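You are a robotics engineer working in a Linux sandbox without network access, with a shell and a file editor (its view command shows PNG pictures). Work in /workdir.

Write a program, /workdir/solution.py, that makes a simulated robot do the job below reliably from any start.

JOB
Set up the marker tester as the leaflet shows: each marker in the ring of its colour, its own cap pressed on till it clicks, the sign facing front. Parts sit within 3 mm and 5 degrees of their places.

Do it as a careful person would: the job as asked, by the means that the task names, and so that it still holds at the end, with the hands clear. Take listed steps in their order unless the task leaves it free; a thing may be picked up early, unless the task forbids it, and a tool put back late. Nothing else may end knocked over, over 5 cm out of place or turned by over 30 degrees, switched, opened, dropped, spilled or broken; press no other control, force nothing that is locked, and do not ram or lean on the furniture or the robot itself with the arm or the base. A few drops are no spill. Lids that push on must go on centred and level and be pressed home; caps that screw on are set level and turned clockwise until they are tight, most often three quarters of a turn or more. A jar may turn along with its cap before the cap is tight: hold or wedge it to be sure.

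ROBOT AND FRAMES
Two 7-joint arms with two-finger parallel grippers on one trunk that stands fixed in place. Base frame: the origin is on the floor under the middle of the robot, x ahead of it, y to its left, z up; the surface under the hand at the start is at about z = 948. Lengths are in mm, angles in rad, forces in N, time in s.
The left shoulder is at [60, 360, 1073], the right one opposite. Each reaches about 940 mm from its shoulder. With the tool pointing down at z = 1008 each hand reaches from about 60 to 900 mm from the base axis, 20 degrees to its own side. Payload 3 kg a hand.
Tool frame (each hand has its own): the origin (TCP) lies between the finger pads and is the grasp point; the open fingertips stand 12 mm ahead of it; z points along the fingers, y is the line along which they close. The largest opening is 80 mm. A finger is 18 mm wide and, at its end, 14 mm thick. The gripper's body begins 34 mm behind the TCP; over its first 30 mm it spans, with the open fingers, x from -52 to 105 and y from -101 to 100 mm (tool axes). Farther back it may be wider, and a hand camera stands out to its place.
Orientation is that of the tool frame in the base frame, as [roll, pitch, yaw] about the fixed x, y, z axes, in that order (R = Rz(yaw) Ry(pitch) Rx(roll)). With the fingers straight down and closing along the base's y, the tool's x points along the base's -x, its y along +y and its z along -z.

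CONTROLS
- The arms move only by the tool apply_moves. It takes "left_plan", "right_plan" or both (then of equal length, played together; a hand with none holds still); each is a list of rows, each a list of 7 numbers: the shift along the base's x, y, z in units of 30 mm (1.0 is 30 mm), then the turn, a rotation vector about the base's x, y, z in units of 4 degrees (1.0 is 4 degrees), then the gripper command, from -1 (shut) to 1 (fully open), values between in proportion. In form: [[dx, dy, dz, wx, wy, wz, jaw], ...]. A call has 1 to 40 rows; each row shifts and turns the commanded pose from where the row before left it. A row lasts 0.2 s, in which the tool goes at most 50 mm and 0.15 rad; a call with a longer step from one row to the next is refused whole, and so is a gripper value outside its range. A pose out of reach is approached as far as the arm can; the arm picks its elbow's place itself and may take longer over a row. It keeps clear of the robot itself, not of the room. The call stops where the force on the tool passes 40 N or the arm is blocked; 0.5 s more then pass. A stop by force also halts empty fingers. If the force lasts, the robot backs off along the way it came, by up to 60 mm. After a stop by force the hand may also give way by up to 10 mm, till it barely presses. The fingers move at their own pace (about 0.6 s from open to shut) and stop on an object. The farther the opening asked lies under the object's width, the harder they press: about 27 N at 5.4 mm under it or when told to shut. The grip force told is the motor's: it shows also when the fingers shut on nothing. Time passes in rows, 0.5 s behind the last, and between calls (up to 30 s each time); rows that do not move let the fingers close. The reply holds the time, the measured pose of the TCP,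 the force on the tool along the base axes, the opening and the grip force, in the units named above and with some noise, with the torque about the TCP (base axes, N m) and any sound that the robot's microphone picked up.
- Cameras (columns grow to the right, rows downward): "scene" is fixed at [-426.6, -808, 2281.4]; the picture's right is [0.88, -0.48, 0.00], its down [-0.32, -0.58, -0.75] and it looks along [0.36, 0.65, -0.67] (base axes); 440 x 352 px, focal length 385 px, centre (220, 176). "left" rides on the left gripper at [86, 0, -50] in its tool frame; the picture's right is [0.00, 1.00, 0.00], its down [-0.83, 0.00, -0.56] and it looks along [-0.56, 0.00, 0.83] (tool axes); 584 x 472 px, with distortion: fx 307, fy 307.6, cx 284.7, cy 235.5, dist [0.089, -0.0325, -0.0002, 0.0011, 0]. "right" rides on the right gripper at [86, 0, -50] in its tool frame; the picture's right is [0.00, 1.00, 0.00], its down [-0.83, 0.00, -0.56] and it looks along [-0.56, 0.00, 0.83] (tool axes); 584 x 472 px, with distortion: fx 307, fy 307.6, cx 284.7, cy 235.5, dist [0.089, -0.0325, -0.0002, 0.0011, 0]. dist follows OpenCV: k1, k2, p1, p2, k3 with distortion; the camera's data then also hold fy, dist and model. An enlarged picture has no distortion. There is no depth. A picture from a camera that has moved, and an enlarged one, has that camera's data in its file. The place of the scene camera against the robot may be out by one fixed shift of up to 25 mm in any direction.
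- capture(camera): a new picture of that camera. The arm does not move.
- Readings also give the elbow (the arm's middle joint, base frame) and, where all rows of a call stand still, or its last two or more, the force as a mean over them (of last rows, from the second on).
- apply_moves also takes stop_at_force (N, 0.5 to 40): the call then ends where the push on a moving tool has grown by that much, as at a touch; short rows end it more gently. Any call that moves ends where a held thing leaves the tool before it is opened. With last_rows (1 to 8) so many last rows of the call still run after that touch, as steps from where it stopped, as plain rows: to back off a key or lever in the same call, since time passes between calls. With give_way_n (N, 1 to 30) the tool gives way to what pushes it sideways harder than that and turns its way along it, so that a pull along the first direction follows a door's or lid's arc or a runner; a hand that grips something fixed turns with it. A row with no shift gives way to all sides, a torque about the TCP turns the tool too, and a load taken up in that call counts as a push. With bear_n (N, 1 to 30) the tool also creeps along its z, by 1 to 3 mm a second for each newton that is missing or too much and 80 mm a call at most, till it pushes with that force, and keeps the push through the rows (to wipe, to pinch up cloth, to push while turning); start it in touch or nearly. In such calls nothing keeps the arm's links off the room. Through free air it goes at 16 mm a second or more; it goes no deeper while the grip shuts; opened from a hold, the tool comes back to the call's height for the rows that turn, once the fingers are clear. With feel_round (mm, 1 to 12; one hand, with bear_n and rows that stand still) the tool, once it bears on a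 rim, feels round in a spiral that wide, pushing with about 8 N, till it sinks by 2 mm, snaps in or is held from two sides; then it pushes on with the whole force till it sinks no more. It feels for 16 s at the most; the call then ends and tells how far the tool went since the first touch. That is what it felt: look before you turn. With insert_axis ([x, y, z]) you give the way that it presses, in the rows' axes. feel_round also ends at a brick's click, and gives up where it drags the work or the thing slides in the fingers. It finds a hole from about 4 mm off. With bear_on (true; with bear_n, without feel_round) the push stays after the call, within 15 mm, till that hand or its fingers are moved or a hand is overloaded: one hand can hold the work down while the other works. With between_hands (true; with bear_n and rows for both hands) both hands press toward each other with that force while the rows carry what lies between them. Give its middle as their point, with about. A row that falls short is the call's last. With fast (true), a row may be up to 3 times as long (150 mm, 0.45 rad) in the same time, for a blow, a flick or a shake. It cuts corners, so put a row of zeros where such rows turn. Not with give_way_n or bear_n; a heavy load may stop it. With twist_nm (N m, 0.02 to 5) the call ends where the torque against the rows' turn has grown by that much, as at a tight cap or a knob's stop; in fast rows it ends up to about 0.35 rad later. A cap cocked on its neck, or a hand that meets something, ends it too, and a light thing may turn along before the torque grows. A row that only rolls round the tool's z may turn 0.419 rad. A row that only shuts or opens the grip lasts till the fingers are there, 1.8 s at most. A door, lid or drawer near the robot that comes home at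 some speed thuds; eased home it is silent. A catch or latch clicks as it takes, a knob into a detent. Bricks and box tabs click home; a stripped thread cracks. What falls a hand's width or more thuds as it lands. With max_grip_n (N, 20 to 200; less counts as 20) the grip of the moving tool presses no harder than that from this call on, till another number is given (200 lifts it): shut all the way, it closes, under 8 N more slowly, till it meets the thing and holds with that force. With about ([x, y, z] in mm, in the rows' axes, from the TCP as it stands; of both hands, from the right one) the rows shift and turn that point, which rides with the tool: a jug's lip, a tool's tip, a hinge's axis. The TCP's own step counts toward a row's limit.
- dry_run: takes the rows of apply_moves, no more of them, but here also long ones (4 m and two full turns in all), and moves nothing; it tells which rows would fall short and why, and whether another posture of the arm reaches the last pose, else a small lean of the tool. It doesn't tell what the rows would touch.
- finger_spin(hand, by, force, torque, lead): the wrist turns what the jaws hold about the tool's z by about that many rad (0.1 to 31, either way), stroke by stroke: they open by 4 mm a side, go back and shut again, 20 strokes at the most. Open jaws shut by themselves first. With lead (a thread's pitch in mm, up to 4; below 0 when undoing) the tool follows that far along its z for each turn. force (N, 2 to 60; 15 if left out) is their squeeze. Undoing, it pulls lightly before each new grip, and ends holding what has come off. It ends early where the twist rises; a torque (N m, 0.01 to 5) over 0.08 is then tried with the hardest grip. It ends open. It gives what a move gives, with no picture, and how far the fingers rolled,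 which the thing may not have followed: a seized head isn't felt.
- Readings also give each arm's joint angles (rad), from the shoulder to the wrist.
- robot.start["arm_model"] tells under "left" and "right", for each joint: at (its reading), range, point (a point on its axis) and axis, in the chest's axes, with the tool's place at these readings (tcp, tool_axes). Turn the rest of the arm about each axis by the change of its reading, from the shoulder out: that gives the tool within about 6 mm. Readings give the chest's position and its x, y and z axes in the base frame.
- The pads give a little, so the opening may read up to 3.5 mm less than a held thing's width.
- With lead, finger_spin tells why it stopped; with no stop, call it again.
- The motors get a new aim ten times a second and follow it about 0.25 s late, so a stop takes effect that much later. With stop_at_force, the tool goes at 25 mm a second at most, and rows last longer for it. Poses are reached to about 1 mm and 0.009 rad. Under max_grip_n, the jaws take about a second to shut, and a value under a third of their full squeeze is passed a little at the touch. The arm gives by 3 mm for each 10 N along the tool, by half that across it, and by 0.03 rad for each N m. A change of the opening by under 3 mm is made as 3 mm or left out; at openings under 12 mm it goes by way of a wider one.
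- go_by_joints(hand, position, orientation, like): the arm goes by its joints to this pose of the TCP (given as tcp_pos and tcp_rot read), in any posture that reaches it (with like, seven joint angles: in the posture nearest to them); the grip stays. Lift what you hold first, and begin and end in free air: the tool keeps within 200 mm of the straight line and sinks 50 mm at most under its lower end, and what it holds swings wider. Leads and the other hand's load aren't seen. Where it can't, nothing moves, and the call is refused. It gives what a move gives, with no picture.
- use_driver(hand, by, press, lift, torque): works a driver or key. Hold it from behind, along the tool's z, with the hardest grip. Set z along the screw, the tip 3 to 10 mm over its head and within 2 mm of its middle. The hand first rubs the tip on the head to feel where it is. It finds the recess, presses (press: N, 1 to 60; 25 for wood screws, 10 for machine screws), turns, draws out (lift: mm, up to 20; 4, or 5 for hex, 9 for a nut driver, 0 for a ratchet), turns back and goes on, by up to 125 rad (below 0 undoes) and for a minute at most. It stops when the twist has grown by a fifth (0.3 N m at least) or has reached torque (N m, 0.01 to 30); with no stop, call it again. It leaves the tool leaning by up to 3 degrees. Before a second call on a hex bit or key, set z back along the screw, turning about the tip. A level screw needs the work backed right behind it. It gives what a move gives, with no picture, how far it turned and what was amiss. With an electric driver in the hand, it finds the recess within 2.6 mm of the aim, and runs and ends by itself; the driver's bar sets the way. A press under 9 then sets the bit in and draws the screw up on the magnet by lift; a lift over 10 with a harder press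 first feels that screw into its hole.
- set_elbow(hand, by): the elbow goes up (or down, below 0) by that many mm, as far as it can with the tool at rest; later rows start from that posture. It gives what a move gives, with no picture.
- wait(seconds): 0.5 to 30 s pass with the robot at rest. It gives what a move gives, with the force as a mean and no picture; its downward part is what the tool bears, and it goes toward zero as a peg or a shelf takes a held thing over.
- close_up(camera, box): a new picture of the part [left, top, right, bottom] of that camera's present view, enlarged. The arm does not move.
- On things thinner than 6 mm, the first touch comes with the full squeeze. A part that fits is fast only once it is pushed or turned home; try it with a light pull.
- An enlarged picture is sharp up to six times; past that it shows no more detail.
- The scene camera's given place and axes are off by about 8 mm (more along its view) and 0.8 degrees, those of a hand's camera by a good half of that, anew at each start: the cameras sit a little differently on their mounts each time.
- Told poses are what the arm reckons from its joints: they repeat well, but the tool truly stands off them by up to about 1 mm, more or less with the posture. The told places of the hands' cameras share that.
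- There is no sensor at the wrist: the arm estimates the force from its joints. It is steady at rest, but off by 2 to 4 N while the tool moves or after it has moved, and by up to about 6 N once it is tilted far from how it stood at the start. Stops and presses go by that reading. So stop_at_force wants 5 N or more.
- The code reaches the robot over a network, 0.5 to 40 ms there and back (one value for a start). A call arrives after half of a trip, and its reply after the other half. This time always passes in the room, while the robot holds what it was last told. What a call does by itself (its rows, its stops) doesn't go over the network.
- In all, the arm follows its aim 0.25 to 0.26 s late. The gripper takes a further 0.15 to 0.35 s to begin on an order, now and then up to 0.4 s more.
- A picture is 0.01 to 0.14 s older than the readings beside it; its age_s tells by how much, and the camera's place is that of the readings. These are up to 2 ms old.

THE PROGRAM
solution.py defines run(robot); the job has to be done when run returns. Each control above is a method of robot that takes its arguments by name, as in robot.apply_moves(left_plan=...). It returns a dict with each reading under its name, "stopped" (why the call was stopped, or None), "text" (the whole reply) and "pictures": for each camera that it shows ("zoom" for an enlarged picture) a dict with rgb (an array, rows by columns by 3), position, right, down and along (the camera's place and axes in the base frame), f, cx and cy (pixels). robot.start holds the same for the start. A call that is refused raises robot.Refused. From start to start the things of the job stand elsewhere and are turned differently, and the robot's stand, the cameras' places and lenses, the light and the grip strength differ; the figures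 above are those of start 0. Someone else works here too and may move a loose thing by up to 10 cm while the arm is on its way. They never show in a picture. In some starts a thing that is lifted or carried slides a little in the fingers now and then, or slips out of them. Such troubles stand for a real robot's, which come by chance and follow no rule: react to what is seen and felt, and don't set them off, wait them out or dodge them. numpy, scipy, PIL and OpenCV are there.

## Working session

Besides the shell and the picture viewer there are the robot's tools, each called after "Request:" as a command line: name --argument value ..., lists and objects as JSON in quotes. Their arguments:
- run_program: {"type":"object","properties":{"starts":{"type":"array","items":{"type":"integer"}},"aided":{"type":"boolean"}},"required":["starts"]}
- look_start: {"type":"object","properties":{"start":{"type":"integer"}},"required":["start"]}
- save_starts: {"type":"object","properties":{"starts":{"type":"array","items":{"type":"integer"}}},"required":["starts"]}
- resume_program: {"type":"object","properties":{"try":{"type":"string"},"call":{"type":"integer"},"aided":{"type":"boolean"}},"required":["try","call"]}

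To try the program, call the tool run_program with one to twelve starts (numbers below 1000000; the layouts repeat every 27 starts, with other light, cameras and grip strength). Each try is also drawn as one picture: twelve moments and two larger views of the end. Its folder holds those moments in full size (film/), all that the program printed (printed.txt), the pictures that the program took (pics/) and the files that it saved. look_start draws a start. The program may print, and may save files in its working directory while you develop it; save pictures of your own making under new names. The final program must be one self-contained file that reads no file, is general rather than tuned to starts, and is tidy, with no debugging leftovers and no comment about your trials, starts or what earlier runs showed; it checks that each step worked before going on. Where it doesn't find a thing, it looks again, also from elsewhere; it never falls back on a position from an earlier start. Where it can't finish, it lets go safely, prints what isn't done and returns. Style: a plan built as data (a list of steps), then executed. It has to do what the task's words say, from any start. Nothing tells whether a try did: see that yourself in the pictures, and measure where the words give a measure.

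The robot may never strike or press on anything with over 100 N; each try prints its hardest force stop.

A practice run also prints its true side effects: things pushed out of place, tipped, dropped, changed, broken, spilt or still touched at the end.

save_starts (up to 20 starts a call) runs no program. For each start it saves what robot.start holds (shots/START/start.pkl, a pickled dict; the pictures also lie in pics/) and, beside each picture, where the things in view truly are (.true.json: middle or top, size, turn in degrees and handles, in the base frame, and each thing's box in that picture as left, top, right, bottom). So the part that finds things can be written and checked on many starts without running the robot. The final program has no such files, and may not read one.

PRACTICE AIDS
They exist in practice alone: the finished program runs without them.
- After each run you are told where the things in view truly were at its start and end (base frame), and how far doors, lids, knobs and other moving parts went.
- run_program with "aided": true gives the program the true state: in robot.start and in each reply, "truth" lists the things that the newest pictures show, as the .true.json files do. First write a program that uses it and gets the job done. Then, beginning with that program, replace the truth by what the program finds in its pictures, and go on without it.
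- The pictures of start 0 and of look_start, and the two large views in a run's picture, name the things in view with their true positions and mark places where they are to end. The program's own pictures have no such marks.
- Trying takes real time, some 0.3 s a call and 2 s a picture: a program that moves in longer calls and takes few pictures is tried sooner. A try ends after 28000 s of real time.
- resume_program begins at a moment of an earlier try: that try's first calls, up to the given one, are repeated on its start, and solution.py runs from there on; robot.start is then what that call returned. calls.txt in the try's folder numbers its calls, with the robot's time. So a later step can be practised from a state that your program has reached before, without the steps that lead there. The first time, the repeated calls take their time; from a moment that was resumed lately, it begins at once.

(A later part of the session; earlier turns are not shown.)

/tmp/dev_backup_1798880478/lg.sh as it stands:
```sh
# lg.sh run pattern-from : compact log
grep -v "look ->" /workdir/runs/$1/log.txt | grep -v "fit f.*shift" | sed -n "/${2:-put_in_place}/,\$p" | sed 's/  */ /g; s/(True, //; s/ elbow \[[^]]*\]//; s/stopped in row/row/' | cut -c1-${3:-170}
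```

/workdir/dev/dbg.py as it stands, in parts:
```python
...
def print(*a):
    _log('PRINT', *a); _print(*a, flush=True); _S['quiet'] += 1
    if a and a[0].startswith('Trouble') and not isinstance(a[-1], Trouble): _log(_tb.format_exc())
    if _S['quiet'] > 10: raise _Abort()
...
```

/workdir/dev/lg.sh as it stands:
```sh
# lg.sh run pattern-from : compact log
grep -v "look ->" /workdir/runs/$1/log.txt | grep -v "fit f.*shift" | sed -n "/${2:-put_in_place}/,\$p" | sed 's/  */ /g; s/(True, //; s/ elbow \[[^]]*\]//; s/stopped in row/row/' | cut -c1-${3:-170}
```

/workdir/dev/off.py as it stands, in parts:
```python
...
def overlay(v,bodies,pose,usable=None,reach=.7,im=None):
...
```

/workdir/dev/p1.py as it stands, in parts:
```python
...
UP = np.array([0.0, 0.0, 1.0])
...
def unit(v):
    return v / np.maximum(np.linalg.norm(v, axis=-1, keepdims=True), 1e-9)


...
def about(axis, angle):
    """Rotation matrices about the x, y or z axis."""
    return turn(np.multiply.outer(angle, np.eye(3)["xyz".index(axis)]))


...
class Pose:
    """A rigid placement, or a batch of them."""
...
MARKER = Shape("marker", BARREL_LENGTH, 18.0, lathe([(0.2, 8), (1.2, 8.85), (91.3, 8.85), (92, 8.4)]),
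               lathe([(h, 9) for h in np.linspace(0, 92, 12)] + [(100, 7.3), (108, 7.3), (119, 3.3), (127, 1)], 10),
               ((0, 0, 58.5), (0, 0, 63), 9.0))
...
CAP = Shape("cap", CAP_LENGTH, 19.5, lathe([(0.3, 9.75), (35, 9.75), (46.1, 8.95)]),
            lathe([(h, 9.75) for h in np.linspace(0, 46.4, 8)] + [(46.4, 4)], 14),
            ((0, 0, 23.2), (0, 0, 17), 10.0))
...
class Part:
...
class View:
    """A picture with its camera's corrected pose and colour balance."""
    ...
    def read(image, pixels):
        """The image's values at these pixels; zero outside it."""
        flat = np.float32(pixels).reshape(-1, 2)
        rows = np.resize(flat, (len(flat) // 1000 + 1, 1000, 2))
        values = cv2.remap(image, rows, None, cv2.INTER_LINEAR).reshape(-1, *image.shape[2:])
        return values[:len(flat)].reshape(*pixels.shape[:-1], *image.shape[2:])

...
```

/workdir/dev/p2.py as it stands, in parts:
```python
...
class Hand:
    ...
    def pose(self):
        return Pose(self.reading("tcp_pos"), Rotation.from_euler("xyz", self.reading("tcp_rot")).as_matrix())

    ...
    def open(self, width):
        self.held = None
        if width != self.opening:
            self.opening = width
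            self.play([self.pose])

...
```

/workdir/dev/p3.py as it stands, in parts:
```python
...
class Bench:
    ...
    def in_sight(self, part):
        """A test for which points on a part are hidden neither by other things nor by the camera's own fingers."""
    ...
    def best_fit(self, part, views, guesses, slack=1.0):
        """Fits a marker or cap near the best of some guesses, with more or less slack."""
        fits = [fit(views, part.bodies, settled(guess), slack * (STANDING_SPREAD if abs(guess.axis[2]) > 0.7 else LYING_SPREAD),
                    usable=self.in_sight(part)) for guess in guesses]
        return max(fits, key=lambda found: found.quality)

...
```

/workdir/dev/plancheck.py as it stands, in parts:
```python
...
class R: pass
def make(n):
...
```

```bash
cd /workdir; sh dev/lg.sh 022_start62 'put_in_place red cap' 200 | head -70; grep -n "red cap" runs/022_start62/log.txt | head -12 | cut -c1-200
```

```text
[ 484 587] put_in_place red cap call 340
[ 490 592] accept -> (np.True_, 'red cap at [ 809.2 -151.3 969. ] tilt 90.0 head 90 err [-0.8 -0.3 -0. ] (tilt 90 yaw 90.0)')
[ 490 592] mouth_evidence -> 2.96
[ 490 592] tell_ends -> (np.True_, 'red cap at [ 809.2 -151.3 969. ] tilt 90.0 head 90 err [-0.8 -0.3 -0. ] (tilt 90 yaw 90.0)')
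[ 490 593] choose_transfer -> red cap final=False right cost 21.6 open 28 pick [ 809.2 -133.3 976.6] az -90 tilt -10 place [594.1 46. 976.6] az -20 tilt -10
[ 496 598] accept -> (np.True_, 'red cap at [ 809.4 -151. 969. ] tilt 90.0 head 90 err [-0.6 -0. -0. ] (tilt 90 yaw 90.0)')
[ 496 598] PRINT Trouble: the red cap has shifted too close to something
[ 496 598] put_in_place red cap call 348
[ 496 599] choose_transfer -> red cap final=False right cost 21.3 open 28 pick [ 809.5 -133. 976.6] az -90 tilt -10 place [594.2 46.2 976.6] az -20 tilt -10
[ 498 601] accept -> (np.True_, 'red cap at [ 809.6 -151.2 969. ] tilt 90.0 head 90 err [-0.4 -0.2 -0. ] (tilt 90 yaw 90.0)')
[ 498 601] PRINT Trouble: the red cap has shifted too close to something
[ 498 601] put_in_place red cap call 351
[ 498 602] choose_transfer -> red cap final=False right cost 23.5 open 28 pick [ 809.7 -133.2 976.6] az -90 tilt -10 place [594.2 46.2 976.6] az -20 tilt -10
[ 500 604] accept -> (np.True_, 'red cap at [ 809.8 -150.9 969. ] tilt 90.0 head 90 err [-0.2 0.1 -0. ] (tilt 90 yaw 90.0)')
[ 500 604] PRINT Trouble: the red cap has shifted too close to something
[ 500 604] put_in_place red cap call 354
[ 500 605] choose_transfer -> red cap final=False right cost 27.4 open 28 pick [ 809.9 -132.9 976.6] az -90 tilt -10 place [594.2 46.2 976.6] az -20 tilt -10
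[ 502 608] accept -> (np.True_, 'red cap at [ 809.5 -151.1 969. ] tilt 90.0 head 90 err [-0.5 -0.1 -0. ] (tilt 90 yaw 90.0)')
[ 502 608] PRINT Trouble: the red cap has shifted too close to something
[ 502 608] put_in_place red cap call 357
[ 502 608] choose_transfer -> red cap final=False right cost 25.0 open 28 pick [ 809.5 -133.1 976.6] az -90 tilt -10 place [594.2 46.2 976.6] az -20 tilt -10
[ 504 610] accept -> (np.True_, 'red cap at [ 809.5 -151.1 969. ] tilt 90.0 head 90 err [-0.5 -0.1 -0. ] (tilt 90 yaw 90.0)')
[ 504 610] PRINT Trouble: the red cap has shifted too close to something
[ 504 610] put_in_place red cap call 360
[ 504 611] choose_transfer -> red cap final=False right cost 23.9 open 28 pick [ 809.6 -133.1 976.6] az -90 tilt -10 place [594.2 46.2 976.6] az -20 tilt -10
[ 506 614] accept -> (np.True_, 'red cap at [ 809.4 -151. 969. ] tilt 90.0 head 90 err [-0.6 0. -0. ] (tilt 90 yaw 90.0)')
[ 506 614] PRINT Trouble: the red cap has shifted too close to something
[ 506 614] put_in_place red cap call 363
[ 506 615] choose_transfer -> red cap final=False right cost 28.4 open 31 pick [ 809.3 -169. 976.6] az -80 tilt 10 place [628. 33.8 976.6] az -20 tilt 10
[ 510 618] accept -> (np.True_, 'red cap at [ 809.6 -151.1 969. ] tilt 90.0 head 90 err [-0.4 -0.1 -0. ] (tilt 90 yaw 90.0)')
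[ 514 621] feel -> touched=False off [-0.6 -0.6 -0.9] F [-0.2, 1.9, -0.7]
[ 515 623] grip -> opening 18.5 at [ 809.3 -169.1 976.7] off [-0.3 -0. 0.1] call 370
[ 526 639] feel -> touched=False off [ 0.3 -0.2 1.1] F [0.3, 3.3, 1.6]
[ 529 641] choose_transfer -> red cap final=True left cost 9.4 open 28 pick [598.5 44.4 978. ] az 160 tilt -40 place [ 700.5 114.6 1095.1] az -20 tilt 50
[ 542 651] accept -> (np.True_, 'red cap at [607.9 39.8 969. ] tilt 90.0 head 162 err [-0.1 -0.2 1. ] (tilt 90 yaw 162.0)')
[ 547 655] feel -> touched=False off [ 0. 0.4 -0.5] F [-1.0, -0.7, 0.2]
[ 548 657] grip -> opening 18.5 at [595.3 44.1 977.7] off [-0.1 0.3 0.5] call 387
[ 557 669] sight_held_rod pad at 34.6
[ 557 670] sight_held_rod -> goal off [ 0.4 -0.3 0.6] held red cap at [ 709.1 111.8 1126. ] tilt 1.3 head -72 err [ 0.1 -0.2 0. ] (tilt 1 yaw 266.0) pad at 34.4
[ 562 676] feel -> touched=False off [0.2 0.8 3. ] F [-2.9, 0.2, 6.4]
[ 562 680] heard snap call 395
[ 564 680] press_down -> at [ 700. 115.5 1094.9] F [-3.7, 0.0, 21.7]
[ 568 685] put_in_place -> DONE red cap at [ 708.2 111.8 1081.9] tilt 0.0 head 0 err [ -0.8 -0.2 -44.1] (tilt 1 yaw 266.0)
[ 568 685] put_in_place sign call 398
[ 568 685] choose_transfer -> sign final=True right cost 10.2 open 24 pick [ 690. -222.1 1120.9] az -2 tilt 60 place [ 790. -5.3 1157.2] az 90 tilt 60
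[ 580 693] feel -> touched=False off [-0.8 -0.6 -0.2] F [-0.1, 1.4, 2.1]
[ 581 695] grip -> opening 3.0 at [ 689.1 -222.5 1120.7] off [-0.9 -0.4 -0.2] call 407
[ 602 729] track_stand -> True kit [741.78, 59.5, 959.01] yaw -0.05 truth [([741.0, 60.0, 986.0], -90.0)]
[ 602 729] sight_sign -> sign at [ 791. 59. 1128.3] tilt 0.0 head -63 err [ 1. -0. 0.3] (tilt 0 yaw 0.0)
[ 605 739] stopped: row 11 (right hand): the force on the tool changed by as much as was asked; the commanded pose now call 422
[ 608 739] feel -> touched=True off [-0. 0.7 2.5] F [2.7, 1.9, 1.6]
[ 615 749] track_stand -> True kit [741.9, 59.8, 959.07] yaw -0.06 truth [([741.0, 60.0, 986.0], -90.0)]
[ 615 749] sight_sign -> sign at [ 790. 60.3 1081.9] tilt 0.8 head -171 err [1. 0.3 0.9] (tilt 1 yaw 0.0)
[ 617 751] put_in_place -> DONE sign at [ 790. 60.3 1081.9] tilt 0.8 head -171 err [1. 0.3 0.9] (tilt 1 yaw 0.0)
[ 629 759] PRINT The marker tester is set up.
59:[   66   83]    accept -> (np.True_, 'red cap at [ 806.3 -151.3  969. ] tilt 90.0 head 90 err [-0.7 -0.3 -0. ] (tilt 90 yaw 90.0)')
319:[  484  587] put_in_place red cap call 340
324:[  490  592]    accept -> (np.True_, 'red cap at [ 809.2 -151.3  969. ] tilt 90.0 head 90 err [-0.8 -0.3 -0. ] (tilt 90 yaw 90.0)')
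328:[  490  592]    tell_ends -> (np.True_, 'red cap at [ 809.2 -151.3  969. ] tilt 90.0 head 90 err [-0.8 -0.3 -0. ] (tilt 90 yaw 90.0)')
329:[  490  593]    choose_transfer -> red cap final=False right cost 21.6 open 28 pick [ 809.2 -133.3  976.6] az -90 tilt -10 place [594.1  46.  976.6] az -20 tilt -10
333:[  496  598]    accept -> (np.True_, 'red cap at [ 809.4 -151.   969. ] tilt 90.0 head 90 err [-0.6 -0.  -0. ] (tilt 90 yaw 90.0)')
334:[  496  598] PRINT Trouble: the red cap has shifted too close to something
335:[  496  598] put_in_place red cap call 348
336:[  496  599]    choose_transfer -> red cap final=False right cost 21.3 open 28 pick [ 809.5 -133.   976.6] az -90 tilt -10 place [594.2  46.2 976.6] az -20 tilt -10
340:[  498  601]    accept -> (np.True_, 'red cap at [ 809.6 -151.2  969. ] tilt 90.0 head 90 err [-0.4 -0.2 -0. ] (tilt 90 yaw 90.0)')
341:[  498  601] PRINT Trouble: the red cap has shifted too close to something
342:[  498  601] put_in_place red cap call 351
```

```bash
cd /workdir; cat dev/swivel.py; ls runs/023_start56 runs/024_start3 | head -30; cat runs/024_start3/printed.txt | cut -c1-220 | head -50; cat dev/plancheck.py; cat dev/mc.py
```

```text
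import sys,re,glob; sys.argv=['x']
exec(open('/workdir/dev/plancheck.py').read().split("if __name__")[0])
np.set_printoptions(precision=2,suppress=True,linewidth=200)
num=lambda s:np.array([float(x) for x in re.findall(r'-?\d+\.?\d*',s)])
D=[]
for f in sorted(glob.glob('/workdir/runs/02[02]_start*/log.txt')):
    n=int(f.split('start')[1].split('/')[0])%27; b=make(n); H={'left':b.left,'right':b.right}; tr=None
    for l in open(f):
        if m:=re.search(r'look -> v\d+ (\w+) (\[.*?\]) az (\S+) tilt (\S+) elbow (\[.*?\])',l):
            D.append((H[m[1]],Pose(num(m[2]),pointing(float(m[3]),float(m[4]))),num(m[5]),'look',f))
        if m:=re.search(r'final=\w+ (\w+) cost.*pick (\[.*?\]) az (\S+) tilt (\S+) place',l): tr=m
        if tr and (m:=re.search(r'grip -> opening \S+ at (\[.*?\]) off .* elbow (\[.*?\])',l)):
            D.append((H[tr[1]],Pose(num(m[1]),pointing(float(tr[3]),float(tr[4]))),num(m[2]),'grip',f))
def swivel(h,T,e):
    _,w,_,_=h.posture(T); line=unit(w-h.shoulder); up=unit(UP-line*line[2]); side=np.cross(up,line)*h.outward
    v=e-h.shoulder; return np.degrees(np.arctan2(v@side,v@up)),-np.degrees(np.arcsin(T.axis@side)),line,side
if __name__=='__main__':
  for s in ('left','right'):
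    X=[];Y=[]
    for h,T,e,k,f in D:
        if h.side!=s: continue
        sw,lean,line,side=swivel(h,T,e); X.append([1,lean,h.outward*heading(line),h.roll(T),h.ease(T)]); Y.append(sw)
    X=np.array(X);Y=np.array(Y); print(s,len(Y),'swivel pct',np.percentile(Y,[0,1,10,50,90,99,100]))
    for cols in ([0,1],[0,1,2],[0,1,2,3],[0,1,2,3,4]):
        c=np.linalg.lstsq(X[:,cols],Y,rcond=None)[0]; r=Y-X[:,cols]@c; print(cols,c,'res',r.std().round(1),np.percentile(r,[0,1,10,90,99,100]))
    for lo in range(-50,50,10):
        k=(X[:,1]>=lo)&(X[:,1]<lo+10)
        if k.any(): print('  lean',lo,k.sum(),np.percentile(Y[k],[0,10,50,90,100]).round())
  b=make(2); T=Pose((789.7,-110.4,1037.7),Rotation.from_euler('xyz',[-3.126,0.532,-1.999]).as_matrix())
  print(b.right.posture(T), swivel(b.right,T,np.array([337.1,-437.9,1228]))[:2], b.right.clearance(batch([T]),b.cloud(),959,58))
runs/023_start56:
calls.txt
film
film.png
pics
printed.txt
solution.py

runs/024_start3:
calls.txt
film
film.png
pics
printed.txt
solution.py
[[-2.86234, 2.86234], [-1.72788, 1.72788], [-2.86234, 2.86234], [0.10472, 3.03687], [-2.86234, 2.86234], [-0.57596, 3.12414], [-3.64774, 2.07694]]
start          t0.0 sw   -2 dz    0 p [ 500.7 -143.1 1314.4] q [ 0.33 -0.16  0.11  1.63  0.02  1.68  0.44]
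a              t2.5 sw    3 dz    1 p [ 621.5  -25.1 1199.4] q [ 0.43  0.16  0.26  1.64 -0.59  1.2   1.38]
elbow 200      t3.4 sw    3 dz    1 p [ 621.4  -25.2 1199.9] q [ 0.43  0.16  0.26  1.64 -0.59  1.2   1.38]
time: 3.4
left_tcp_pos: [467.2, 266.6, 1316.1]
left_tcp_rot: [3.141, 0.0, 3.142]
left_contact_force: [0.2, 0.1, -0.2]
left_moment: [0.07, -0.03, 0.01]
left_opening: 80.2
left_grip_force: 0.1
left_joint angles: [0.103, -0.387, 0.091, 1.84, 0.035, 1.688, 0.19]
left_elbow: [15.9, 356.8, 1396.9]
right_tcp_pos: [621.4, -25.2, 1199.9]
right_tcp_rot: [3.14, 0.541, 2.62]
right_contact_force: [-0.3, 0.0, 1.0]
right_moment: [-0.09, -0.02, -0.02]
right_opening: 80.2
right_grip_force: 0.1
right_joint angles
step           t5.1 sw    3 dz    1 p [ 644.8  -38.8 1190. ] q [ 0.36  0.17  0.26  1.64 -0.48  1.1   1.07]
step           t7.0 sw    3 dz    1 p [ 669.7  -52.4 1180.2] q [ 0.29  0.2   0.26  1.64 -0.36  1.02  0.74]
step           t8.7 sw    5 dz    1 p [ 693.2  -65.9 1170.3] q [ 0.21  0.24  0.28  1.62 -0.23  0.95  0.39]
step           t10.4 sw    6 dz    1 p [ 717.2  -79.  1159.7] q [ 0.13  0.3   0.32  1.58 -0.11  0.92  0.05]
step           t12.1 sw    9 dz    2 p [ 742.5  -93.1 1149.6] q [ 0.04  0.37  0.37  1.52  0.    0.91 -0.29]
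step           t14.0 sw   12 dz    3 p [ 765.6 -105.9 1140. ] q [-0.05  0.45  0.43  1.45  0.1   0.92 -0.62]
step           t15.7 sw   18 dz    5 p [ 789.7 -120.7 1130. ] q [-0.13  0.55  0.5   1.34  0.17  0.96 -0.92]
elbow 200      t16.6 sw   18 dz    5 p [ 789.6 -120.5 1130.1] q [-0.13  0.55  0.5   1.34  0.17  0.96 -0.92]
elbow 20       t17.4 sw   18 dz    5 p [ 789.6 -120.5 1130.1] q [-0.13  0.55  0.5   1.34  0.17  0.96 -0.92]
elbow -40      t18.9 sw   48 dz   42 p [ 789.8 -120.1 1130.5] q [-0.5   0.8   1.11  1.33 -0.39  0.99 -0.65]
elbow 30       t20.1 sw   31 dz   17 p [ 789.7 -120.3 1130.7] q [-0.34  0.64  0.81  1.34 -0.07  0.95 -0.8 ]
c              t26.2 sw    5 dz    1 p [ 700.4 -148.8 1132. ] q [ 0.33  0.35  0.2   1.54 -0.8   1.35  1.79]
elbow 200      t27.0 sw    5 dz    0 p [ 700.3 -148.8 1132. ] q [ 0.33  0.35  0.2   1.54 -0.79  1.35  1.79]
Traceback (most recent call last):
  File "solution.py", line 800, in run
    h.follow([Pose((600, 50, 1050), pointing(0, -40))], [False]); show(h, 'd')
    ~~~~~~~~^^^^^^^^^^^^^^^^^^^^^^^^^^^^^^^^^^^^^^^^^^^^^^^^^^^^
  File "solution.py", line 718, in follow
    raise Trouble(f"the {self.side} hand did not get where it was sent")
<run_path>.Trouble: the right hand did not get where it was sent
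import sys,pickle,time,numpy as np
sys.path.insert(0,'/workdir/dev')
exec(open('/workdir/dev/p1.py').read()+open('/workdir/dev/p2.py').read()+open('/workdir/dev/p3.py').read())
from layouts import things,centre
RC=['blue','purple','black','red','orange','green']
MK={'blue':(-91,175),'orange':(-21,175),'red':(49,175),'black':(-91,235),'purple':(-21,235),'green':(49,235)}
CP={'orange':(-91,-155),'green':(-21,-155),'blue':(49,-155),'purple':(-91,-215),'black':(-21,-215),'red':(49,-215)}
class R: pass
def make(n):
    r=R(); r.start=pickle.load(open(f'/workdir/shots/{n}/start.pkl','rb'))
    T=things(n); c=centre(T)
    if c is None: c=np.array([741.,110])
    b=Bench(r); b.kit=Pose((*c,959))
    caps=[t for t in T if t['name']=='marker cap']
    for (shape,ring),p in b.parts.items():
        p.known=p.ends_known=True
        if shape is SIGN: p.pose=b.kit@Pose((14,-280.5,0),about('z',-90)); continue
        p.colour=RC[ring]
        if shape is MARKER: p.pose=b.kit@Pose((*MK[p.colour],0))
        else:
            t=min(caps,key=lambda t:np.linalg.norm(np.array(t['centre'][:2])-c-CP[p.colour]))
            if t['tilt']<10: p.pose=Pose((*t['centre'][:2],959))
            else:
                Rm=about('z',t['yaw']+90)@about('y',90)
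                p.pose=Pose(np.array((*t['centre'][:2],959+9.75))-Rm[:,2]*23.2,Rm)
    return b
def desc(b,t,part):
    if not t: return 'NONE'
    tool=t.grip.tools[t.choice]; h=t.hand
    f=lambda T:'az%4d tilt%3d ease%3d room%4.1f'%(heading(-T.R[:,0]) if T.R[2,0]<=0.01 or True else 0,np.degrees(np.arcsin(-T.R[2,0])),min(h.ease(T),h.ease(T.raised(45))),h.clearance(batch([T]),b.cloud(part),959,t.grip.openings[t.choice])[0])
    return '%-5s cost%5.1f o%2d h%3d | %s | %s'%(h.side,t.cost,t.grip.openings[t.choice],t.grip.hold.inverse().p[2],f(tool),f(t.place))
if __name__=='__main__':
  for n in map(int,sys.argv[1:]):
    b=make(n); print('== layout',n,b.kit.p)
    order=[]
    for row in ROWS:
        for shape in (MARKER,CAP):
            order+=sorted([b.parts[shape,r] for r in row],key=lambda p:p.middle[0])
    for part in order+[b.parts[SIGN,None]]:
        for k in range(3):
            t0=time.time(); t=b.plan_transfer(part,True); kind='final'
            if (not t or t.cost>12) and part.shape is not SIGN:
                t2=b.plan_transfer(part,False)
                if t2 and (not t or t2.cost+6<t.cost): t=t2; kind='relay'
            if part.shape is CAP or not t or n<3: print('%-14s %s %s %s %.1fs'%(part,'up ' if part.upright else 'lie',kind,desc(b,t,part),time.time()-t0))
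            if not t: break
            part.pose=settled(t.place@t.grip.hold)
            if kind=='final': break
        part.pose=b.goal(part)
import sys; A=sys.argv[1:]; sys.argv=['x']
exec(open('/workdir/dev/plancheck.py').read().split("if __name__")[0]+open('/workdir/dev/p4.py').read())
def setpose(h,T):
    h.reply=dict(h.reply); h.reply[h.side+'_tcp_pos']=list(T.p); h.reply[h.side+'_tcp_rot']=list(Rotation.from_matrix(T.R).as_euler('xyz'))
Hand.can_follow=lambda s,st:True
LEN=[]
Hand.follow=lambda s,st,*a,**k:(LEN.append(len(st)),setpose(s,st[-1]))
def scene(seed):
    rng=np.random.default_rng(seed)
    while True:
        n=int(rng.integers(27)); b=make(n); b.surveyed=True
        ly=[p for p in b.parts.values() if p.shape is CAP and not p.upright]
        if ly: break
    part=ly[rng.integers(len(ly))]
    row=ROWS[part.ring//3]
    for (shape,ring),p in b.parts.items():
        if shape is SIGN or p is part: continue
        if ring<row[0] or (ring in row and (shape is MARKER or p.middle[0]<part.middle[0])): p.pose=b.goal(p); p.done=True
    p0=part.pose; m0=part.middle
    while True:
        moved=seed%4>0
        d=about('z',rng.uniform(0,360))[:,0]*(rng.uniform(20,100) if moved else rng.uniform(0,2))
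        Rm=about('z',rng.uniform(-30,30)*moved+180*rng.integers(2))@p0.R
        part.pose=Pose(m0+d-Rm[:,2]*23.2,Rm)
        gap=segment_distance(b.cloud(part),part.pose((0,0,5))[None],part.pose((0,0,41))[None])[0]
        k=b.kit.inverse()(part.middle)
        if gap>(11 if moved else 8) and inside(BOARD,k,-10) and not inside(NEST,k) and k[0]<125: return n,b,part
def trial(seed):
    n,b,part=scene(seed); k=b.kit.inverse()(part.middle); t0=time.time()
    out='%4d L%2d %-6s x%4d y%4d (kit %4d %4d) h%4d '%(seed,n,part.colour,*part.middle[:2],*k[:2],heading(part.pose.axis))
    for h in b.hands: b.park(h)
    for step in range(6):
        try:
            t=choose_transfer(b,part); final=t.final; q=t.part
            h=t.hand; h.held=None; pick=t.grip.tools[t.choice]; h.reply=dict(h.reply); h.reply[h.side+'_opening']=t.grip.openings[t.choice]
            out+='| %s %s c%.0f o%d '%('F' if final else 'r' if q is part else 'CLEAR',h.side[0],t.cost,t.grip.openings[t.choice])
            b.go(h,pick.raised(45)); h.held,h.hold=q,t.grip.hold; h.reply[h.side+'_opening']=t.grip.width
            b.go(h,t.place.raised(45)); h.held=None; q.pose=settled(t.place@t.grip.hold)
            if final: break
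        except Trouble as e:
            out+='FAIL '+str(e); break
    else: out+='FAIL loops'
    print(out,'%.0fs'%(time.time()-t0),flush=True)
if __name__=='__main__':
    for seed in (range(int(A[0]),int(A[1])) if len(A)==2 else map(int,A[0].split(','))): trial(seed)
```

```bash
cd /workdir; cat runs/023_start56/printed.txt | cut -c1-250 | head -40; head -5 runs/022_start56/calls.txt | cut -c1-400; cat dev/held.py; cat dev/findcheck.py
```

```text
{'right_tcp_pos': [789.7, -110.4, 1037.7], 'right_tcp_rot': [-3.126, 0.532, -1.999], 'right_contact_force': [-1.1, -1.9, -1.3], 'right_moment': [0.19, -0.22, 0.01], 'right_opening': 58.0, 'right_grip_force': 0.0, 'right_joint angles': [-0.543, 0.958,
Traceback (most recent call last):
  File "solution.py", line 11, in run
    print(r['left_tcp_pos'], r['left_tcp_rot'])
          ~^^^^^^^^^^^^^^^^
KeyError: 'left_tcp_pos'
1 2.4 s apply_moves
2 3.9 s apply_moves
3 6.3 s apply_moves
4 6.3 s capture
5 6.5 s dry_run
exec(open('/workdir/dev/off.py').read())
import re
def held_cases(runs):
    out=[]
    for run in runs:
        L=open(f'/workdir/runs/{run}/log.txt').read().split('\n'); last=None
        for l in L:
            m=re.search(r'fit f\d+ v\[(\d+)\] (\w+)',l)
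            if m: last=int(m.group(1)),m.group(2)
            m=re.search(r'held (\w+) (marker|cap) at \[([^\]]*)\]',l) or re.search(r'the (\w+) (marker|cap) is not seen in the fingers()',l)
            if m:
                v=load(f'/workdir/runs/{run}/v%03d.pkl'%last[0]); shape=MARKER if m.group(2)=='marker' else CAP
                c=[t for t in v.truth if t['name']==('tester marker' if shape is MARKER else 'marker cap')]
                if not c: continue
                t=min(c,key=lambda t:np.linalg.norm(np.array(t['centre'])-v.tool.p))
                out.append((run,last[0],v,Part(shape,m.group(1)),t))
    return out
def true_guess(part,t):
    return Pose(np.array(t['centre'],float)-UP*(63.5 if part.shape is MARKER else 23.2))
import sys,re,glob; A=sys.argv[1:]; sys.argv=['x']
exec(open('/workdir/dev/plancheck.py').read().split("if __name__")[0])
np.set_printoptions(precision=1,suppress=True,linewidth=200)
def load(d,n):
    k=pickle.load(open(f'{d}/v{n:03d}.pkl','rb')); v=View(k['picture'],k['mount'],k['gain']); v.tool=Pose(*k['tool']); v.opening=k['opening']; v.truth=k['truth']; return v
def cases(d):
    L=open(d+'/log.txt').read().split('\n'); cur=None; seen=set()
    m=re.search(r'calibrate -> kit \[(.*?)\] yaw (\S+)','\n'.join(L)); kit=Pose(list(map(float,m[1].split())),about('z',float(m[2])))
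    for l in L:
        if m:=re.search(r'\] find (\w+) (marker|cap)',l): cur=m[1],m[2]
        elif 'find ->' in l or 'PRINT' in l: cur=None
        elif cur and (m:=re.search(r'fit f\d+ v\[(\d+), (\d+)\]',l)) and (m[1],m[2]) not in seen:
            seen.add((m[1],m[2])); yield kit,cur,int(m[1]),int(m[2])
def show(part,f,T):
    mid=f.pose((0,0,63.5 if part.shape is MARKER else 23.2))
    c=[t for t in T if t['name']==('tester marker' if part.shape is MARKER else 'marker cap')]
    t=min(c,key=lambda t:np.linalg.norm(mid-t['centre'])) if c else None
    return 'q%.2f m%.2f tilt%4.0f err %5.1f (t%d)'%(f.quality,f.misfit,np.degrees(np.arccos(f.pose.axis[2])),np.linalg.norm(mid-t['centre']) if t else -1,t['tilt'] if t else -1)
for d in A:
    n=int(d.split('start')[1])%27; b=make(n)
    for kit,(col,kind),i,j in cases(d):
        views=[load(d,i),load(d,j)]; b.kit=kit
        for p in b.parts.values(): p.pose=None; p.known=False
        part=[p for p in b.parts.values() if p.colour==col and p.shape.name==kind][0]
        T=views[0].truth+views[1].truth
        others=[kit(ring_band(RING_OUTSIDE+2,RINGS[part.ring]))]
        o=b.parts[CAP if kind=='marker' else MARKER,part.ring]
        op=b.goal(o) if kind=='cap' else kit@Pose((*CP[col],0)); others.append(op(o.shape.surface))
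        out='%s %s %s v%d,%d base%3.0f'%(d[5:],col,kind,i,j,np.degrees(np.arccos(views[0].camera.axis@views[1].camera.axis)))
        t0=time.time(); ok=b.recognise(part,views,True); out+=' '+(show(part,Fit(part.pose),T) if ok else 'none')+' %.1fs'%(time.time()-t0)
        print(out,flush=True)
```

```bash
cd /workdir; head -1 runs/023_start56/printed.txt | cut -c1-900; sh dev/lg.sh 022_start56 'put_in_place' 200 | grep -n -B8 -A25 "blocked" | cut -c1-220 | head -90; grep -n "joint 1" runs/022_start56/log.txt | cut -c1-250 | head
```

```text
{'right_tcp_pos': [789.7, -110.4, 1037.7], 'right_tcp_rot': [-3.126, 0.532, -1.999], 'right_contact_force': [-1.1, -1.9, -1.3], 'right_moment': [0.19, -0.22, 0.01], 'right_opening': 58.0, 'right_grip_force': 0.0, 'right_joint angles': [-0.543, 0.958, 1.161, 1.461, -0.607, 0.833, -0.585], 'right_elbow': [337.1, -437.9, 1228.0]}
72-[ 157 196] dry: left hand would fall short: row 3, 4, 5 (row 3: joint 1 at its end (1 is at the shoulder); short by 33.0 mm and 0.175 rad; another posture of the arm reaches the last pose)
73-[ 157 196] dry: left hand would fall short: row 2, 3, 4 (row 2: joint 1 at its end (1 is at the shoulder); short by 60.0 mm and 0.262 rad; another posture of the arm reaches the last pose)
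74-[ 157 196] PRINT Trouble: the left hand found no route
75-[ 157 196] put_in_place blue cap call 162
76-[ 170 203] accept -> (np.True_, 'blue cap at [ 793.2 -121.3 969.8] tilt 90.0 head 144 err [-1.8 1.7 1.8] (tilt 90 yaw 143.0)')
77-[ 170 203] mouth_evidence -> -1.83
78-[ 170 203] tell_ends -> (np.True_, 'blue cap at [ 793.2 -121.3 969.8] tilt 90.0 head -36 err [-1.8 1.7 1.8] (tilt 90 yaw 143.0)')
79-[ 170 205] choose_transfer -> blue cap final=False right cost 26.4 open 58 pick [ 793.2 -121.3 980. ] az 64 tilt 30 place [610.8 89.7 980. ] az -56 tilt 30
80:[ 172 213] stopped: row 36 (right hand): the arm was blocked (hand on something outside); the commanded pose is now the call 170
81:[ 180 213] PRINT Trouble: the right hand was stopped on its way: row 36 (right hand): the arm was blocked (hand on something outside); the commanded pose is now the measured one
82-[ 180 213] put_in_place blue cap call 170
83-[ 180 214] choose_transfer -> blue cap final=False right cost 25.7 open 58 pick [ 793.2 -121.3 980. ] az 64 tilt 30 place [610.8 89.7 980. ] az -56 tilt 30
84:[ 180 218] stopped: row 3 (right hand): the arm was blocked (hand on something outside); the commanded pose is now the call 172
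85:[ 182 218] PRINT Trouble: the right hand was stopped on its way: row 3 (right hand): the arm was blocked (hand on something outside); the commanded pose is now the measured one
86-[ 182 218] put_in_place purple cap call 172
87-[ 182 218] choose_transfer -> purple cap final=True right cost 7.4 open 32 pick [ 648.4 -205.4 998. ] az 10 tilt 35 place [ 752.3 8.8 1118.4] az 30 tilt 35
88-[ 191 228] accept -> (np.True_, 'purple cap at [ 649.9 -205.6 982.5] tilt 0.4 head -138 err [-0.1 -0.6 0.5] (tilt 0 yaw 0.0)')
89-[ 195 231] feel -> touched=False off [-0.5 -0.1 1.4] F [-1.9, -0.6, -1.0]
90-[ 196 232] feel -> touched=False off [ 0.4 0.6 -0.6] F [-0.5, -1.2, 0.7]
91-[ 197 233] grip -> opening 18.5 at [ 648.6 -205.4 997.3] off [ 0.5 0.6 -0.8] call 182
92-[ 204 244] sight_held_rod pad at 35.8
93-[ 204 245] sight_held_rod -> goal off [0.4 0.2 0.4] held purple cap at [ 754.5 9.1 1147.9] tilt 0.2 head -56 err [0.5 0.1 0.9] (tilt 1 yaw 19.0) pad at 35.7
94-[ 210 253] feel -> touched=False off [ 0.3 -0.5 2.5] F [-0.4, -2.1, 4.7]
95-[ 210 259] heard snap call 191
96-[ 212 259] press_down -> at [ 752.2 8.8 1117.6] F [0.0, -2.9, 21.3]
97-[ 216 264] put_in_place -> DONE purple cap at [ 753.8 9.7 1102.8] tilt 0.0 head 0 err [ -0.2 0.7 -44.2] (tilt 1 yaw 19.0)
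98-[ 216 264] put_in_place black cap call 194
99-[ 216 264] choose_transfer -> black cap final=True right cost 10.2 open 32 pick [ 719.5 -204.2 998.1] az -60 tilt 25 place [ 752.8 -43.1 1118.7] az 40 tilt 25
100-[ 224 270] accept -> (np.True_, 'black cap at [ 720.1 -205.6 982.5] tilt 0.5 head -155 err [ 0.1 -0.6 0.5] (tilt 0 yaw 0.0)')
101-[ 228 272] feel -> touched=False off [-0.6 0. 0.5] F [-0.3, -0.3, -0.3]
102-[ 229 274] grip -> opening 18.9 at [ 718.9 -204.5 998.8] off [-0.5 0. 0.4] call 200
103-[ 237 286] sight_held_rod pad at 36.9
104-[ 237 286] sight_held_rod -> goal off [0.2 0. 0.2] held black cap at [ 754. -43. 1147.3] tilt 0.2 head -126 err [0. 0. 0.3] (tilt 0 yaw 100.0) pad at 36.6
105-[ 241 293] feel -> touched=False off [ 0.1 -0.1 2.7] F [0.1, -0.8, 4.5]
106-[ 241 299] heard snap call 207
107-[ 243 299] press_down -> at [ 752.4 -42.7 1118.2] F [0.4, -1.1, 22.9]
108-[ 247 305] put_in_place -> DONE black cap at [ 753.8 -42.3 1102.8] tilt 0.0 head 0 err [ -0.2 0.7 -44.2] (tilt 0 yaw 100.0)
109-[ 247 305] put_in_place blue cap call 210
110-[ 247 307] choose_transfer -> blue cap final=False right cost 19.5 open 28 pick [ 785.3 -116.8 978.9] az 145 tilt 10 place [619.7 88.2 978.9] az -15 tilt 10
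146:[  157  185]    dry: left hand would fall short: row 3, 4 (row 3: joint 1 at its end (1 is at the shoulder); short by 66.0 mm and 0.262 rad; another posture of the arm reaches the last pose)
147:[  157  185]    dry: left hand would fall short: row 3, 4 (row 3: joint 1 at its end (1 is at the shoulder); short by 12.0 mm and 0.052 rad; another posture of the arm reaches the last pose)
148:[  157  185]    dry: left hand would fall short: row 3, 4, 5 (row 3: joint 1 at its end (1 is at the shoulder); short by 69.0 mm and 0.297 rad; another posture of the arm reaches the last pose)
149:[  157  186]    dry: left hand would fall short: row 3, 4, 5 (row 3: joint 1 at its end (1 is at the shoulder); short by 14.0 mm and 0.07 rad; another posture of the arm reaches the last pose)
150:[  157  186]    dry: left hand would fall short: row 3, 4 (row 3: joint 1 at its end (1 is at the shoulder); short by 48.0 mm and 0.209 rad; another posture of the arm reaches the last pose)
151:[  157  186]    dry: left hand would fall short: row 3, 4 (row 3: joint 1 at its end (1 is at the shoulder); short by 43.0 mm and 0.175 rad; another posture of the arm reaches the last pose)
152:[  157  187]    dry: left hand would fall short: row 3, 4 (row 3: joint 1 at its end (1 is at the shoulder); short by 48.0 mm and 0.244 rad; another posture of the arm reaches the last pose)
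153:[  157  187]    dry: left hand would fall short: row 3, 4 (row 3: joint 1 at its end (1 is at the shoulder); short by 58.0 mm and 0.262 rad; another posture of the arm reaches the last pose)
157:[  157  187]    dry: left hand would fall short: row 3, 4 (row 3: joint 1 at its end (1 is at the shoulder); short by 66.0 mm and 0.262 rad; another posture of the arm reaches the last pose)
158:[  157  187]    dry: left hand would fall short: row 3, 4 (row 3: joint 1 at its end (1 is at the shoulder); short by 12.0 mm and 0.052 rad; another posture of the arm reaches the last pose)
```

```bash
cd /workdir; python3 dev/swivel.py 2>&1 | tail -40
```

```text
left 635 swivel pct [-49.98 -42.42 -21.5    0.05  26.06  73.43  81.65]
[0, 1] [0.8  0.16] res 20.2 [-49.44 -41.86 -23.22  23.23  71.83  80.59]
[0, 1, 2] [4.69 0.03 0.21] res 20.1 [-48.1  -40.92 -23.94  23.66  70.42  81.06]
[0, 1, 2, 3] [ 3.47 -0.05  0.19 -0.06] res 19.9 [-45.92 -39.72 -23.84  23.55  71.26  79.78]
[0, 1, 2, 3, 4] [-0.61 -0.08  0.17 -0.07  0.04] res 19.9 [-45.75 -39.13 -24.12  23.38  70.79  78.79]
  lean -40 1 [-19. -19. -19. -19. -19.]
  lean -30 20 [-3. -2. -0.  0.  1.]
  lean -20 15 [-50. -42.  -7.   5.  36.]
  lean -10 181 [-43. -16.   0.  14.  81.]
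  lean 0 298 [-49. -24.  -0.  23.  82.]
  lean 10 72 [-26. -10.   3.  37.  78.]
  lean 20 48 [-24. -23.  -8.  41.  57.]
right 479 swivel pct [-69.07 -60.52 -29.88   4.53  22.18  60.5   70.98]
[0, 1] [3.57 0.21] res 20.3 [-66.23 -58.75 -31.18  20.96  56.98  63.6 ]
[0, 1, 2] [ 0.68  0.24 -0.11] res 20.3 [-68.04 -57.44 -31.4   20.26  57.29  65.87]
[0, 1, 2, 3] [ 1.44  0.08 -0.1  -0.12] res 19.2 [-65.61 -58.82 -28.48  18.13  43.14  65.69]
[0, 1, 2, 3, 4] [ 7.23  0.08 -0.03 -0.13 -0.06] res 19.1 [-64.66 -58.76 -28.94  17.54  40.68  66.28]
  lean -40 38 [-69. -58.   4.  17.  33.]
  lean -30 37 [-61. -23.  11.  30.  58.]
  lean -20 98 [-60. -31.   4.  10.  28.]
  lean -10 163 [-47. -25.   1.  21.  66.]
  lean 0 109 [-47. -33.   7.  28.  64.]
  lean 10 9 [-3. -2.  6. 68. 71.]
  lean 20 22 [ 3.  4. 15. 20. 37.]
  lean 30 3 [-2. -2. -0. -0. -0.]
(array([ 290.51, -296.19, 1296.12]), array([ 657.42, -195.52, 1198.48]), array([ 0.97, -0.1 ,  0.2 ]), np.float64(46.73185960958963)) (np.float64(55.28153948775255), np.float64(22.264002351373847)) [17.19]
```

```bash
cd /workdir; mkdir -p dev/bak022; cp dev/p[1-4].py dev/bak022/; cat dev/off.py; cat > dev/confcheck.py <<'EOF'
import sys,re,glob; A=sys.argv[1:]; sys.argv=['x']
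exec(open('/workdir/dev/plancheck.py').read().split("if __name__")[0])
np.set_printoptions(precision=1,suppress=True,linewidth=200)
def load(d,n):
    k=pickle.load(open(f'{d}/v{n:03d}.pkl','rb')); v=View(k['picture'],k['mount'],k['gain']); v.tool=Pose(*k['tool']); v.opening=k['opening']; v.truth=k['truth']; return v
num=lambda s:np.array([float(x) for x in re.findall(r'-?\d+\.?\d*',s)])
def cases(d):
    L=open(d+'/log.txt').read().split('\n'); cur=False; last=None
    m=re.search(r'calibrate -> kit \[(.*?)\] yaw (\S+)','\n'.join(L)); kit=Pose(num(m[1]),about('z',float(m[2])))
    for l in L:
        if 'choose_transfer' in l: cur=True
        if m:=re.search(r'fit f\d+ v\[(\d+)\]',l): last=int(m[1])
        if cur and (m:=re.search(r"accept -> \(np.True_, '(\w+) (\w+) at \[(.*?)\] tilt (\S+) .*err \[(.*?)\] \(tilt (\d+)",l)):
            cur=False
            if int(m[6])<4: yield kit,m[1],m[2],num(m[3])-num(m[5]),last
def scene(b,kit,v,col,kind,true):
    b.kit=kit; shape=MARKER if kind=='marker' else CAP
    b.parts={}
    for i,t in enumerate(v.truth):
        if t['name'] in('tester marker','marker cap') and t['tilt']<10:
            s=MARKER if t['name']=='tester marker' else CAP
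            if s is shape and np.linalg.norm(true-t['centre'])<3: continue
            b.parts[i]=Part(s,pose=Pose(np.array(t['centre'])-UP*(63.5 if s is MARKER else 23.2)))
    return Part(shape,col),Pose(true-UP*(63.5 if shape is MARKER else 23.2))
if __name__=='__main__':
  b=make(0); R={}
  for d in A:
    for kit,col,kind,true,n in cases(d):
        v=load(d,n); part,T=scene(b,kit,v,col,kind,true)
        ray=unit((T.p-v.camera.p)*(1,1,0)); mid=(0,0,78 if kind=='marker' else 33)
        for off in (0,-4,4):
            for slack in (1,2,4):
                f=b.best_fit(part,[v],[Pose(T.p+off*ray)],np.array([slack,slack,1,1,1,1]))
                R.setdefault((kind,off,slack),[]).append(((f.pose(mid)-T(mid))@ray,f.quality,f.ends,f.misfit))
  pickle.dump(R,open('/tmp/conf.pkl','wb'))
  for k,x in R.items():
    x=np.array(x); print(k,len(x),'err',np.percentile(x[:,0],[0,5,25,50,75,95,100]),'q',np.percentile(x[:,1],[0,10,50])*100,'ends',np.percentile(x[:,2],[0,10,50,90])*100)
EOF
time python3 dev/confcheck.py runs/022_start*
```

```text
# offline helpers
import pickle,glob,numpy as np,cv2,sys,time
src=''.join(open(f'/workdir/dev/p{i}.py').read() for i in (1,2,3,4))
exec(compile(src,'sol','exec'))
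np.set_printoptions(precision=1, suppress=True, linewidth=200)
STARTS=(1,2,4,5,6,7,9,13,17,18,19,20)
def load(f,mount=None,gain=None):
    d=pickle.load(open(f,'rb'))
    v=View(d['picture'],d['mount'] if mount is None else mount,d['gain'] if gain is None else gain)
    v.tool=Pose(*d['tool']);v.opening=d['opening'];v.truth=d['truth'];v.side=d['side'];v.gain=d['gain']
    return v
def files(s,run='011'): return sorted(glob.glob(f'/workdir/runs/{run}_start{s}/v*.pkl'))
def kit_of(s,run='011'):
    p,R,l,r=pickle.load(open(f'/workdir/runs/{run}_start{s}/cal.pkl','rb'));return Pose(p,R)
def show(v,g=1.4): return np.ascontiguousarray(np.clip(v.rgb*g,0,255).astype(np.uint8)[:,:,::-1])
def dots(im,px,col,k=1,r=1.1):
    for q in px:
        if abs(q).max()<5000: cv2.circle(im,tuple(np.rint(((q+.5)*k-.5)*16).astype(int)),int(r*16),col,-1,cv2.LINE_AA,4)
def bench_of(s,run='011'):
    b=Bench.__new__(Bench);b.kit=kit_of(s,run)
    b.parts={(shape, ring): Part(shape, ring=ring,colour=("blue","purple","black","red","orange","green")[ring]) for shape in (MARKER, CAP) for ring in range(6)}
    b.parts[SIGN,None]=Part(SIGN)
    return b
def gain_of(s,side,run='011'):
    kit=kit_of(s,run);v=load(files(s,run)[1 if side=='left' else 7],gain=1.0)
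    pixels = v.project(kit(grid(range(-160, 131, 5), range(-295, 296, 5), (0,))))
    board = v.read(v.rgb, pixels[v.shows(pixels)])
    lit = board[np.argsort(board[:, 1])][int(0.7 * len(board)):int(0.9 * len(board))]
    return BOARD_RGB / np.median(lit, axis=0)
def overlay(v,bodies,pose,usable=None,reach=.7,im=None):
    im=show(v) if im is None else im
    ev=np.vstack([c for c,_ in bodies]);sp=np.linalg.norm(np.ptp(ev,axis=0))/60
    for colour,pts,nrm in silhouette(v,bodies,pose,sp):
        if not len(pts): continue
        P=pose(pts);px=v.project(P);keep=usable(v,P) if usable else np.ones(len(P),bool)
        found,good=find_edges(v,P,nrm,colour,reach);gap=abs(dot(px-found,nrm)/(v.scale(P)+1.3))
        ok=good&(gap<.5)
        dots(im,px[~keep],(255,0,255));dots(im,px[keep&ok],(0,255,0));dots(im,px[keep&~ok],(0,0,255))
    return im
RACKPOS=dict(blue=(-91,175),orange=(-21,175),red=(49,175),black=(-91,235),purple=(-21,235),green=(49,235))
('marker', 0, 1) 62 err [-0.7 -0.3 -0.   0.1  0.2  0.5  0.5] q [49.5 61.4 77.4] ends [ 8.3 20.  50.  50. ]
('marker', 0, 2) 62 err [-1.7 -0.8 -0.1  0.5  1.1  1.8  2.5] q [53.8 61.8 79.1] ends [ 8.3 28.6 50.  50. ]
('marker', 0, 4) 62 err [-2.8 -1.4  0.1  1.2  2.8  4.5  5.1] q [48.1 64.5 78.1] ends [ 8.3 29.3 50.  50. ]
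('marker', -4, 1) 62 err [-4.2 -4.1 -4.  -3.9 -3.7 -3.5 -3.1] q [50.  59.6 71.1] ends [13.3 20.  31.  50. ]
('marker', -4, 2) 62 err [-4.8 -4.5 -3.8 -3.4 -3.  -2.2 -1.8] q [50.  59.4 71.4] ends [13.3 20.1 33.3 50. ]
('marker', -4, 4) 62 err [-5.2 -4.7 -2.9 -1.6 -0.8  0.5  0.8] q [50.  60.7 73.5] ends [ 7.7 21.4 46.7 50. ]
('marker', 4, 1) 62 err [3.2 3.4 3.6 3.8 4.1 4.3 4.4] q [49.  63.2 74.3] ends [21.4 33.6 50.  50. ]
('marker', 4, 2) 62 err [0.9 1.9 2.8 3.3 4.2 4.8 5.3] q [53.8 62.6 75.4] ends [23.1 40.  50.  50. ]
('marker', 4, 4) 62 err [-1.3 -0.1  1.9  2.9  4.8  5.7  6.4] q [51.9 59.1 74.9] ends [ 7.7 43.9 50.  50. ]
('cap', 0, 1) 52 err [-0.6 -0.4 -0.2  0.1  0.3  0.8  1.2] q [36.9 68.7 87.7] ends [ 3.6 22.4 78.5 89.6]
('cap', 0, 2) 52 err [-1.6 -0.6 -0.2  0.1  0.4  0.8  1.3] q [39.  68.8 87.7] ends [ 3.6 25.9 76.  89.6]
('cap', 0, 4) 52 err [-5.6 -2.6 -0.3  0.   0.4  0.9  1.3] q [38.3 68.2 87. ] ends [ 3.4 22.6 78.6 89.3]
('cap', -4, 1) 52 err [-4.1 -4.  -3.5 -2.8 -0.7  0.1  0.3] q [34.8 58.1 69. ] ends [ 3.4  3.9 25.  89.3]
('cap', -4, 2) 52 err [-4.7 -4.  -0.4 -0.1  0.2  0.7  1.1] q [36.9 62.9 86.8] ends [ 3.4  8.4 75.5 92.4]
('cap', -4, 4) 52 err [-10.8  -6.7  -0.3  -0.    0.4   0.8   1.4] q [17.9 65.3 88.4] ends [ 3.4 18.3 79.3 89.3]
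('cap', 4, 1) 52 err [0.1 0.3 0.8 1.5 3.1 3.9 4.1] q [39.3 50.5 77.2] ends [ 3.6  7.5 41.8 85.7]
('cap', 4, 2) 52 err [-0.6 -0.4 -0.   0.3  0.8  3.9  5.3] q [38.1 64.2 86. ] ends [ 3.6 22.2 70.3 89.7]
('cap', 4, 4) 52 err [-1.4 -0.5 -0.1  0.2  0.7  1.5  8.9] q [37.7 64.7 87.5] ends [ 3.6 25.9 76.  92.5]
real	1m2.181s
user	1m52.923s
sys	0m10.394s
```

```bash
cd /workdir; cat > /tmp/c2.py <<'EOF'
import sys; sys.argv=['x']
src=open('/workdir/dev/confcheck.py').read().split("if __name__=='__main__':\n  b=make")[0]
exec(src)
exec("def show"+open('/workdir/dev/off.py').read().split("def show")[1].split("def bench_of")[0])
exec("def overlay"+open('/workdir/dev/off.py').read().split("def overlay")[1])
b=make(0); ims=[]
for d in ('runs/022_start29',):
    for kit,col,kind,true,n in cases(d):
        if kind!='marker': continue
        v=load(d,n); part,T=scene(b,kit,v,col,kind,true)
        ims.append(cv2.resize(overlay(v,part.bodies,T,b.in_sight(part)),(584,472)))
ims=ims[:6]
cv2.imwrite('/tmp/a.png',np.vstack([np.hstack(ims[:3]),np.hstack(ims[3:6])]))
EOF
python3 /tmp/c2.py
```

```text
(no output)
```

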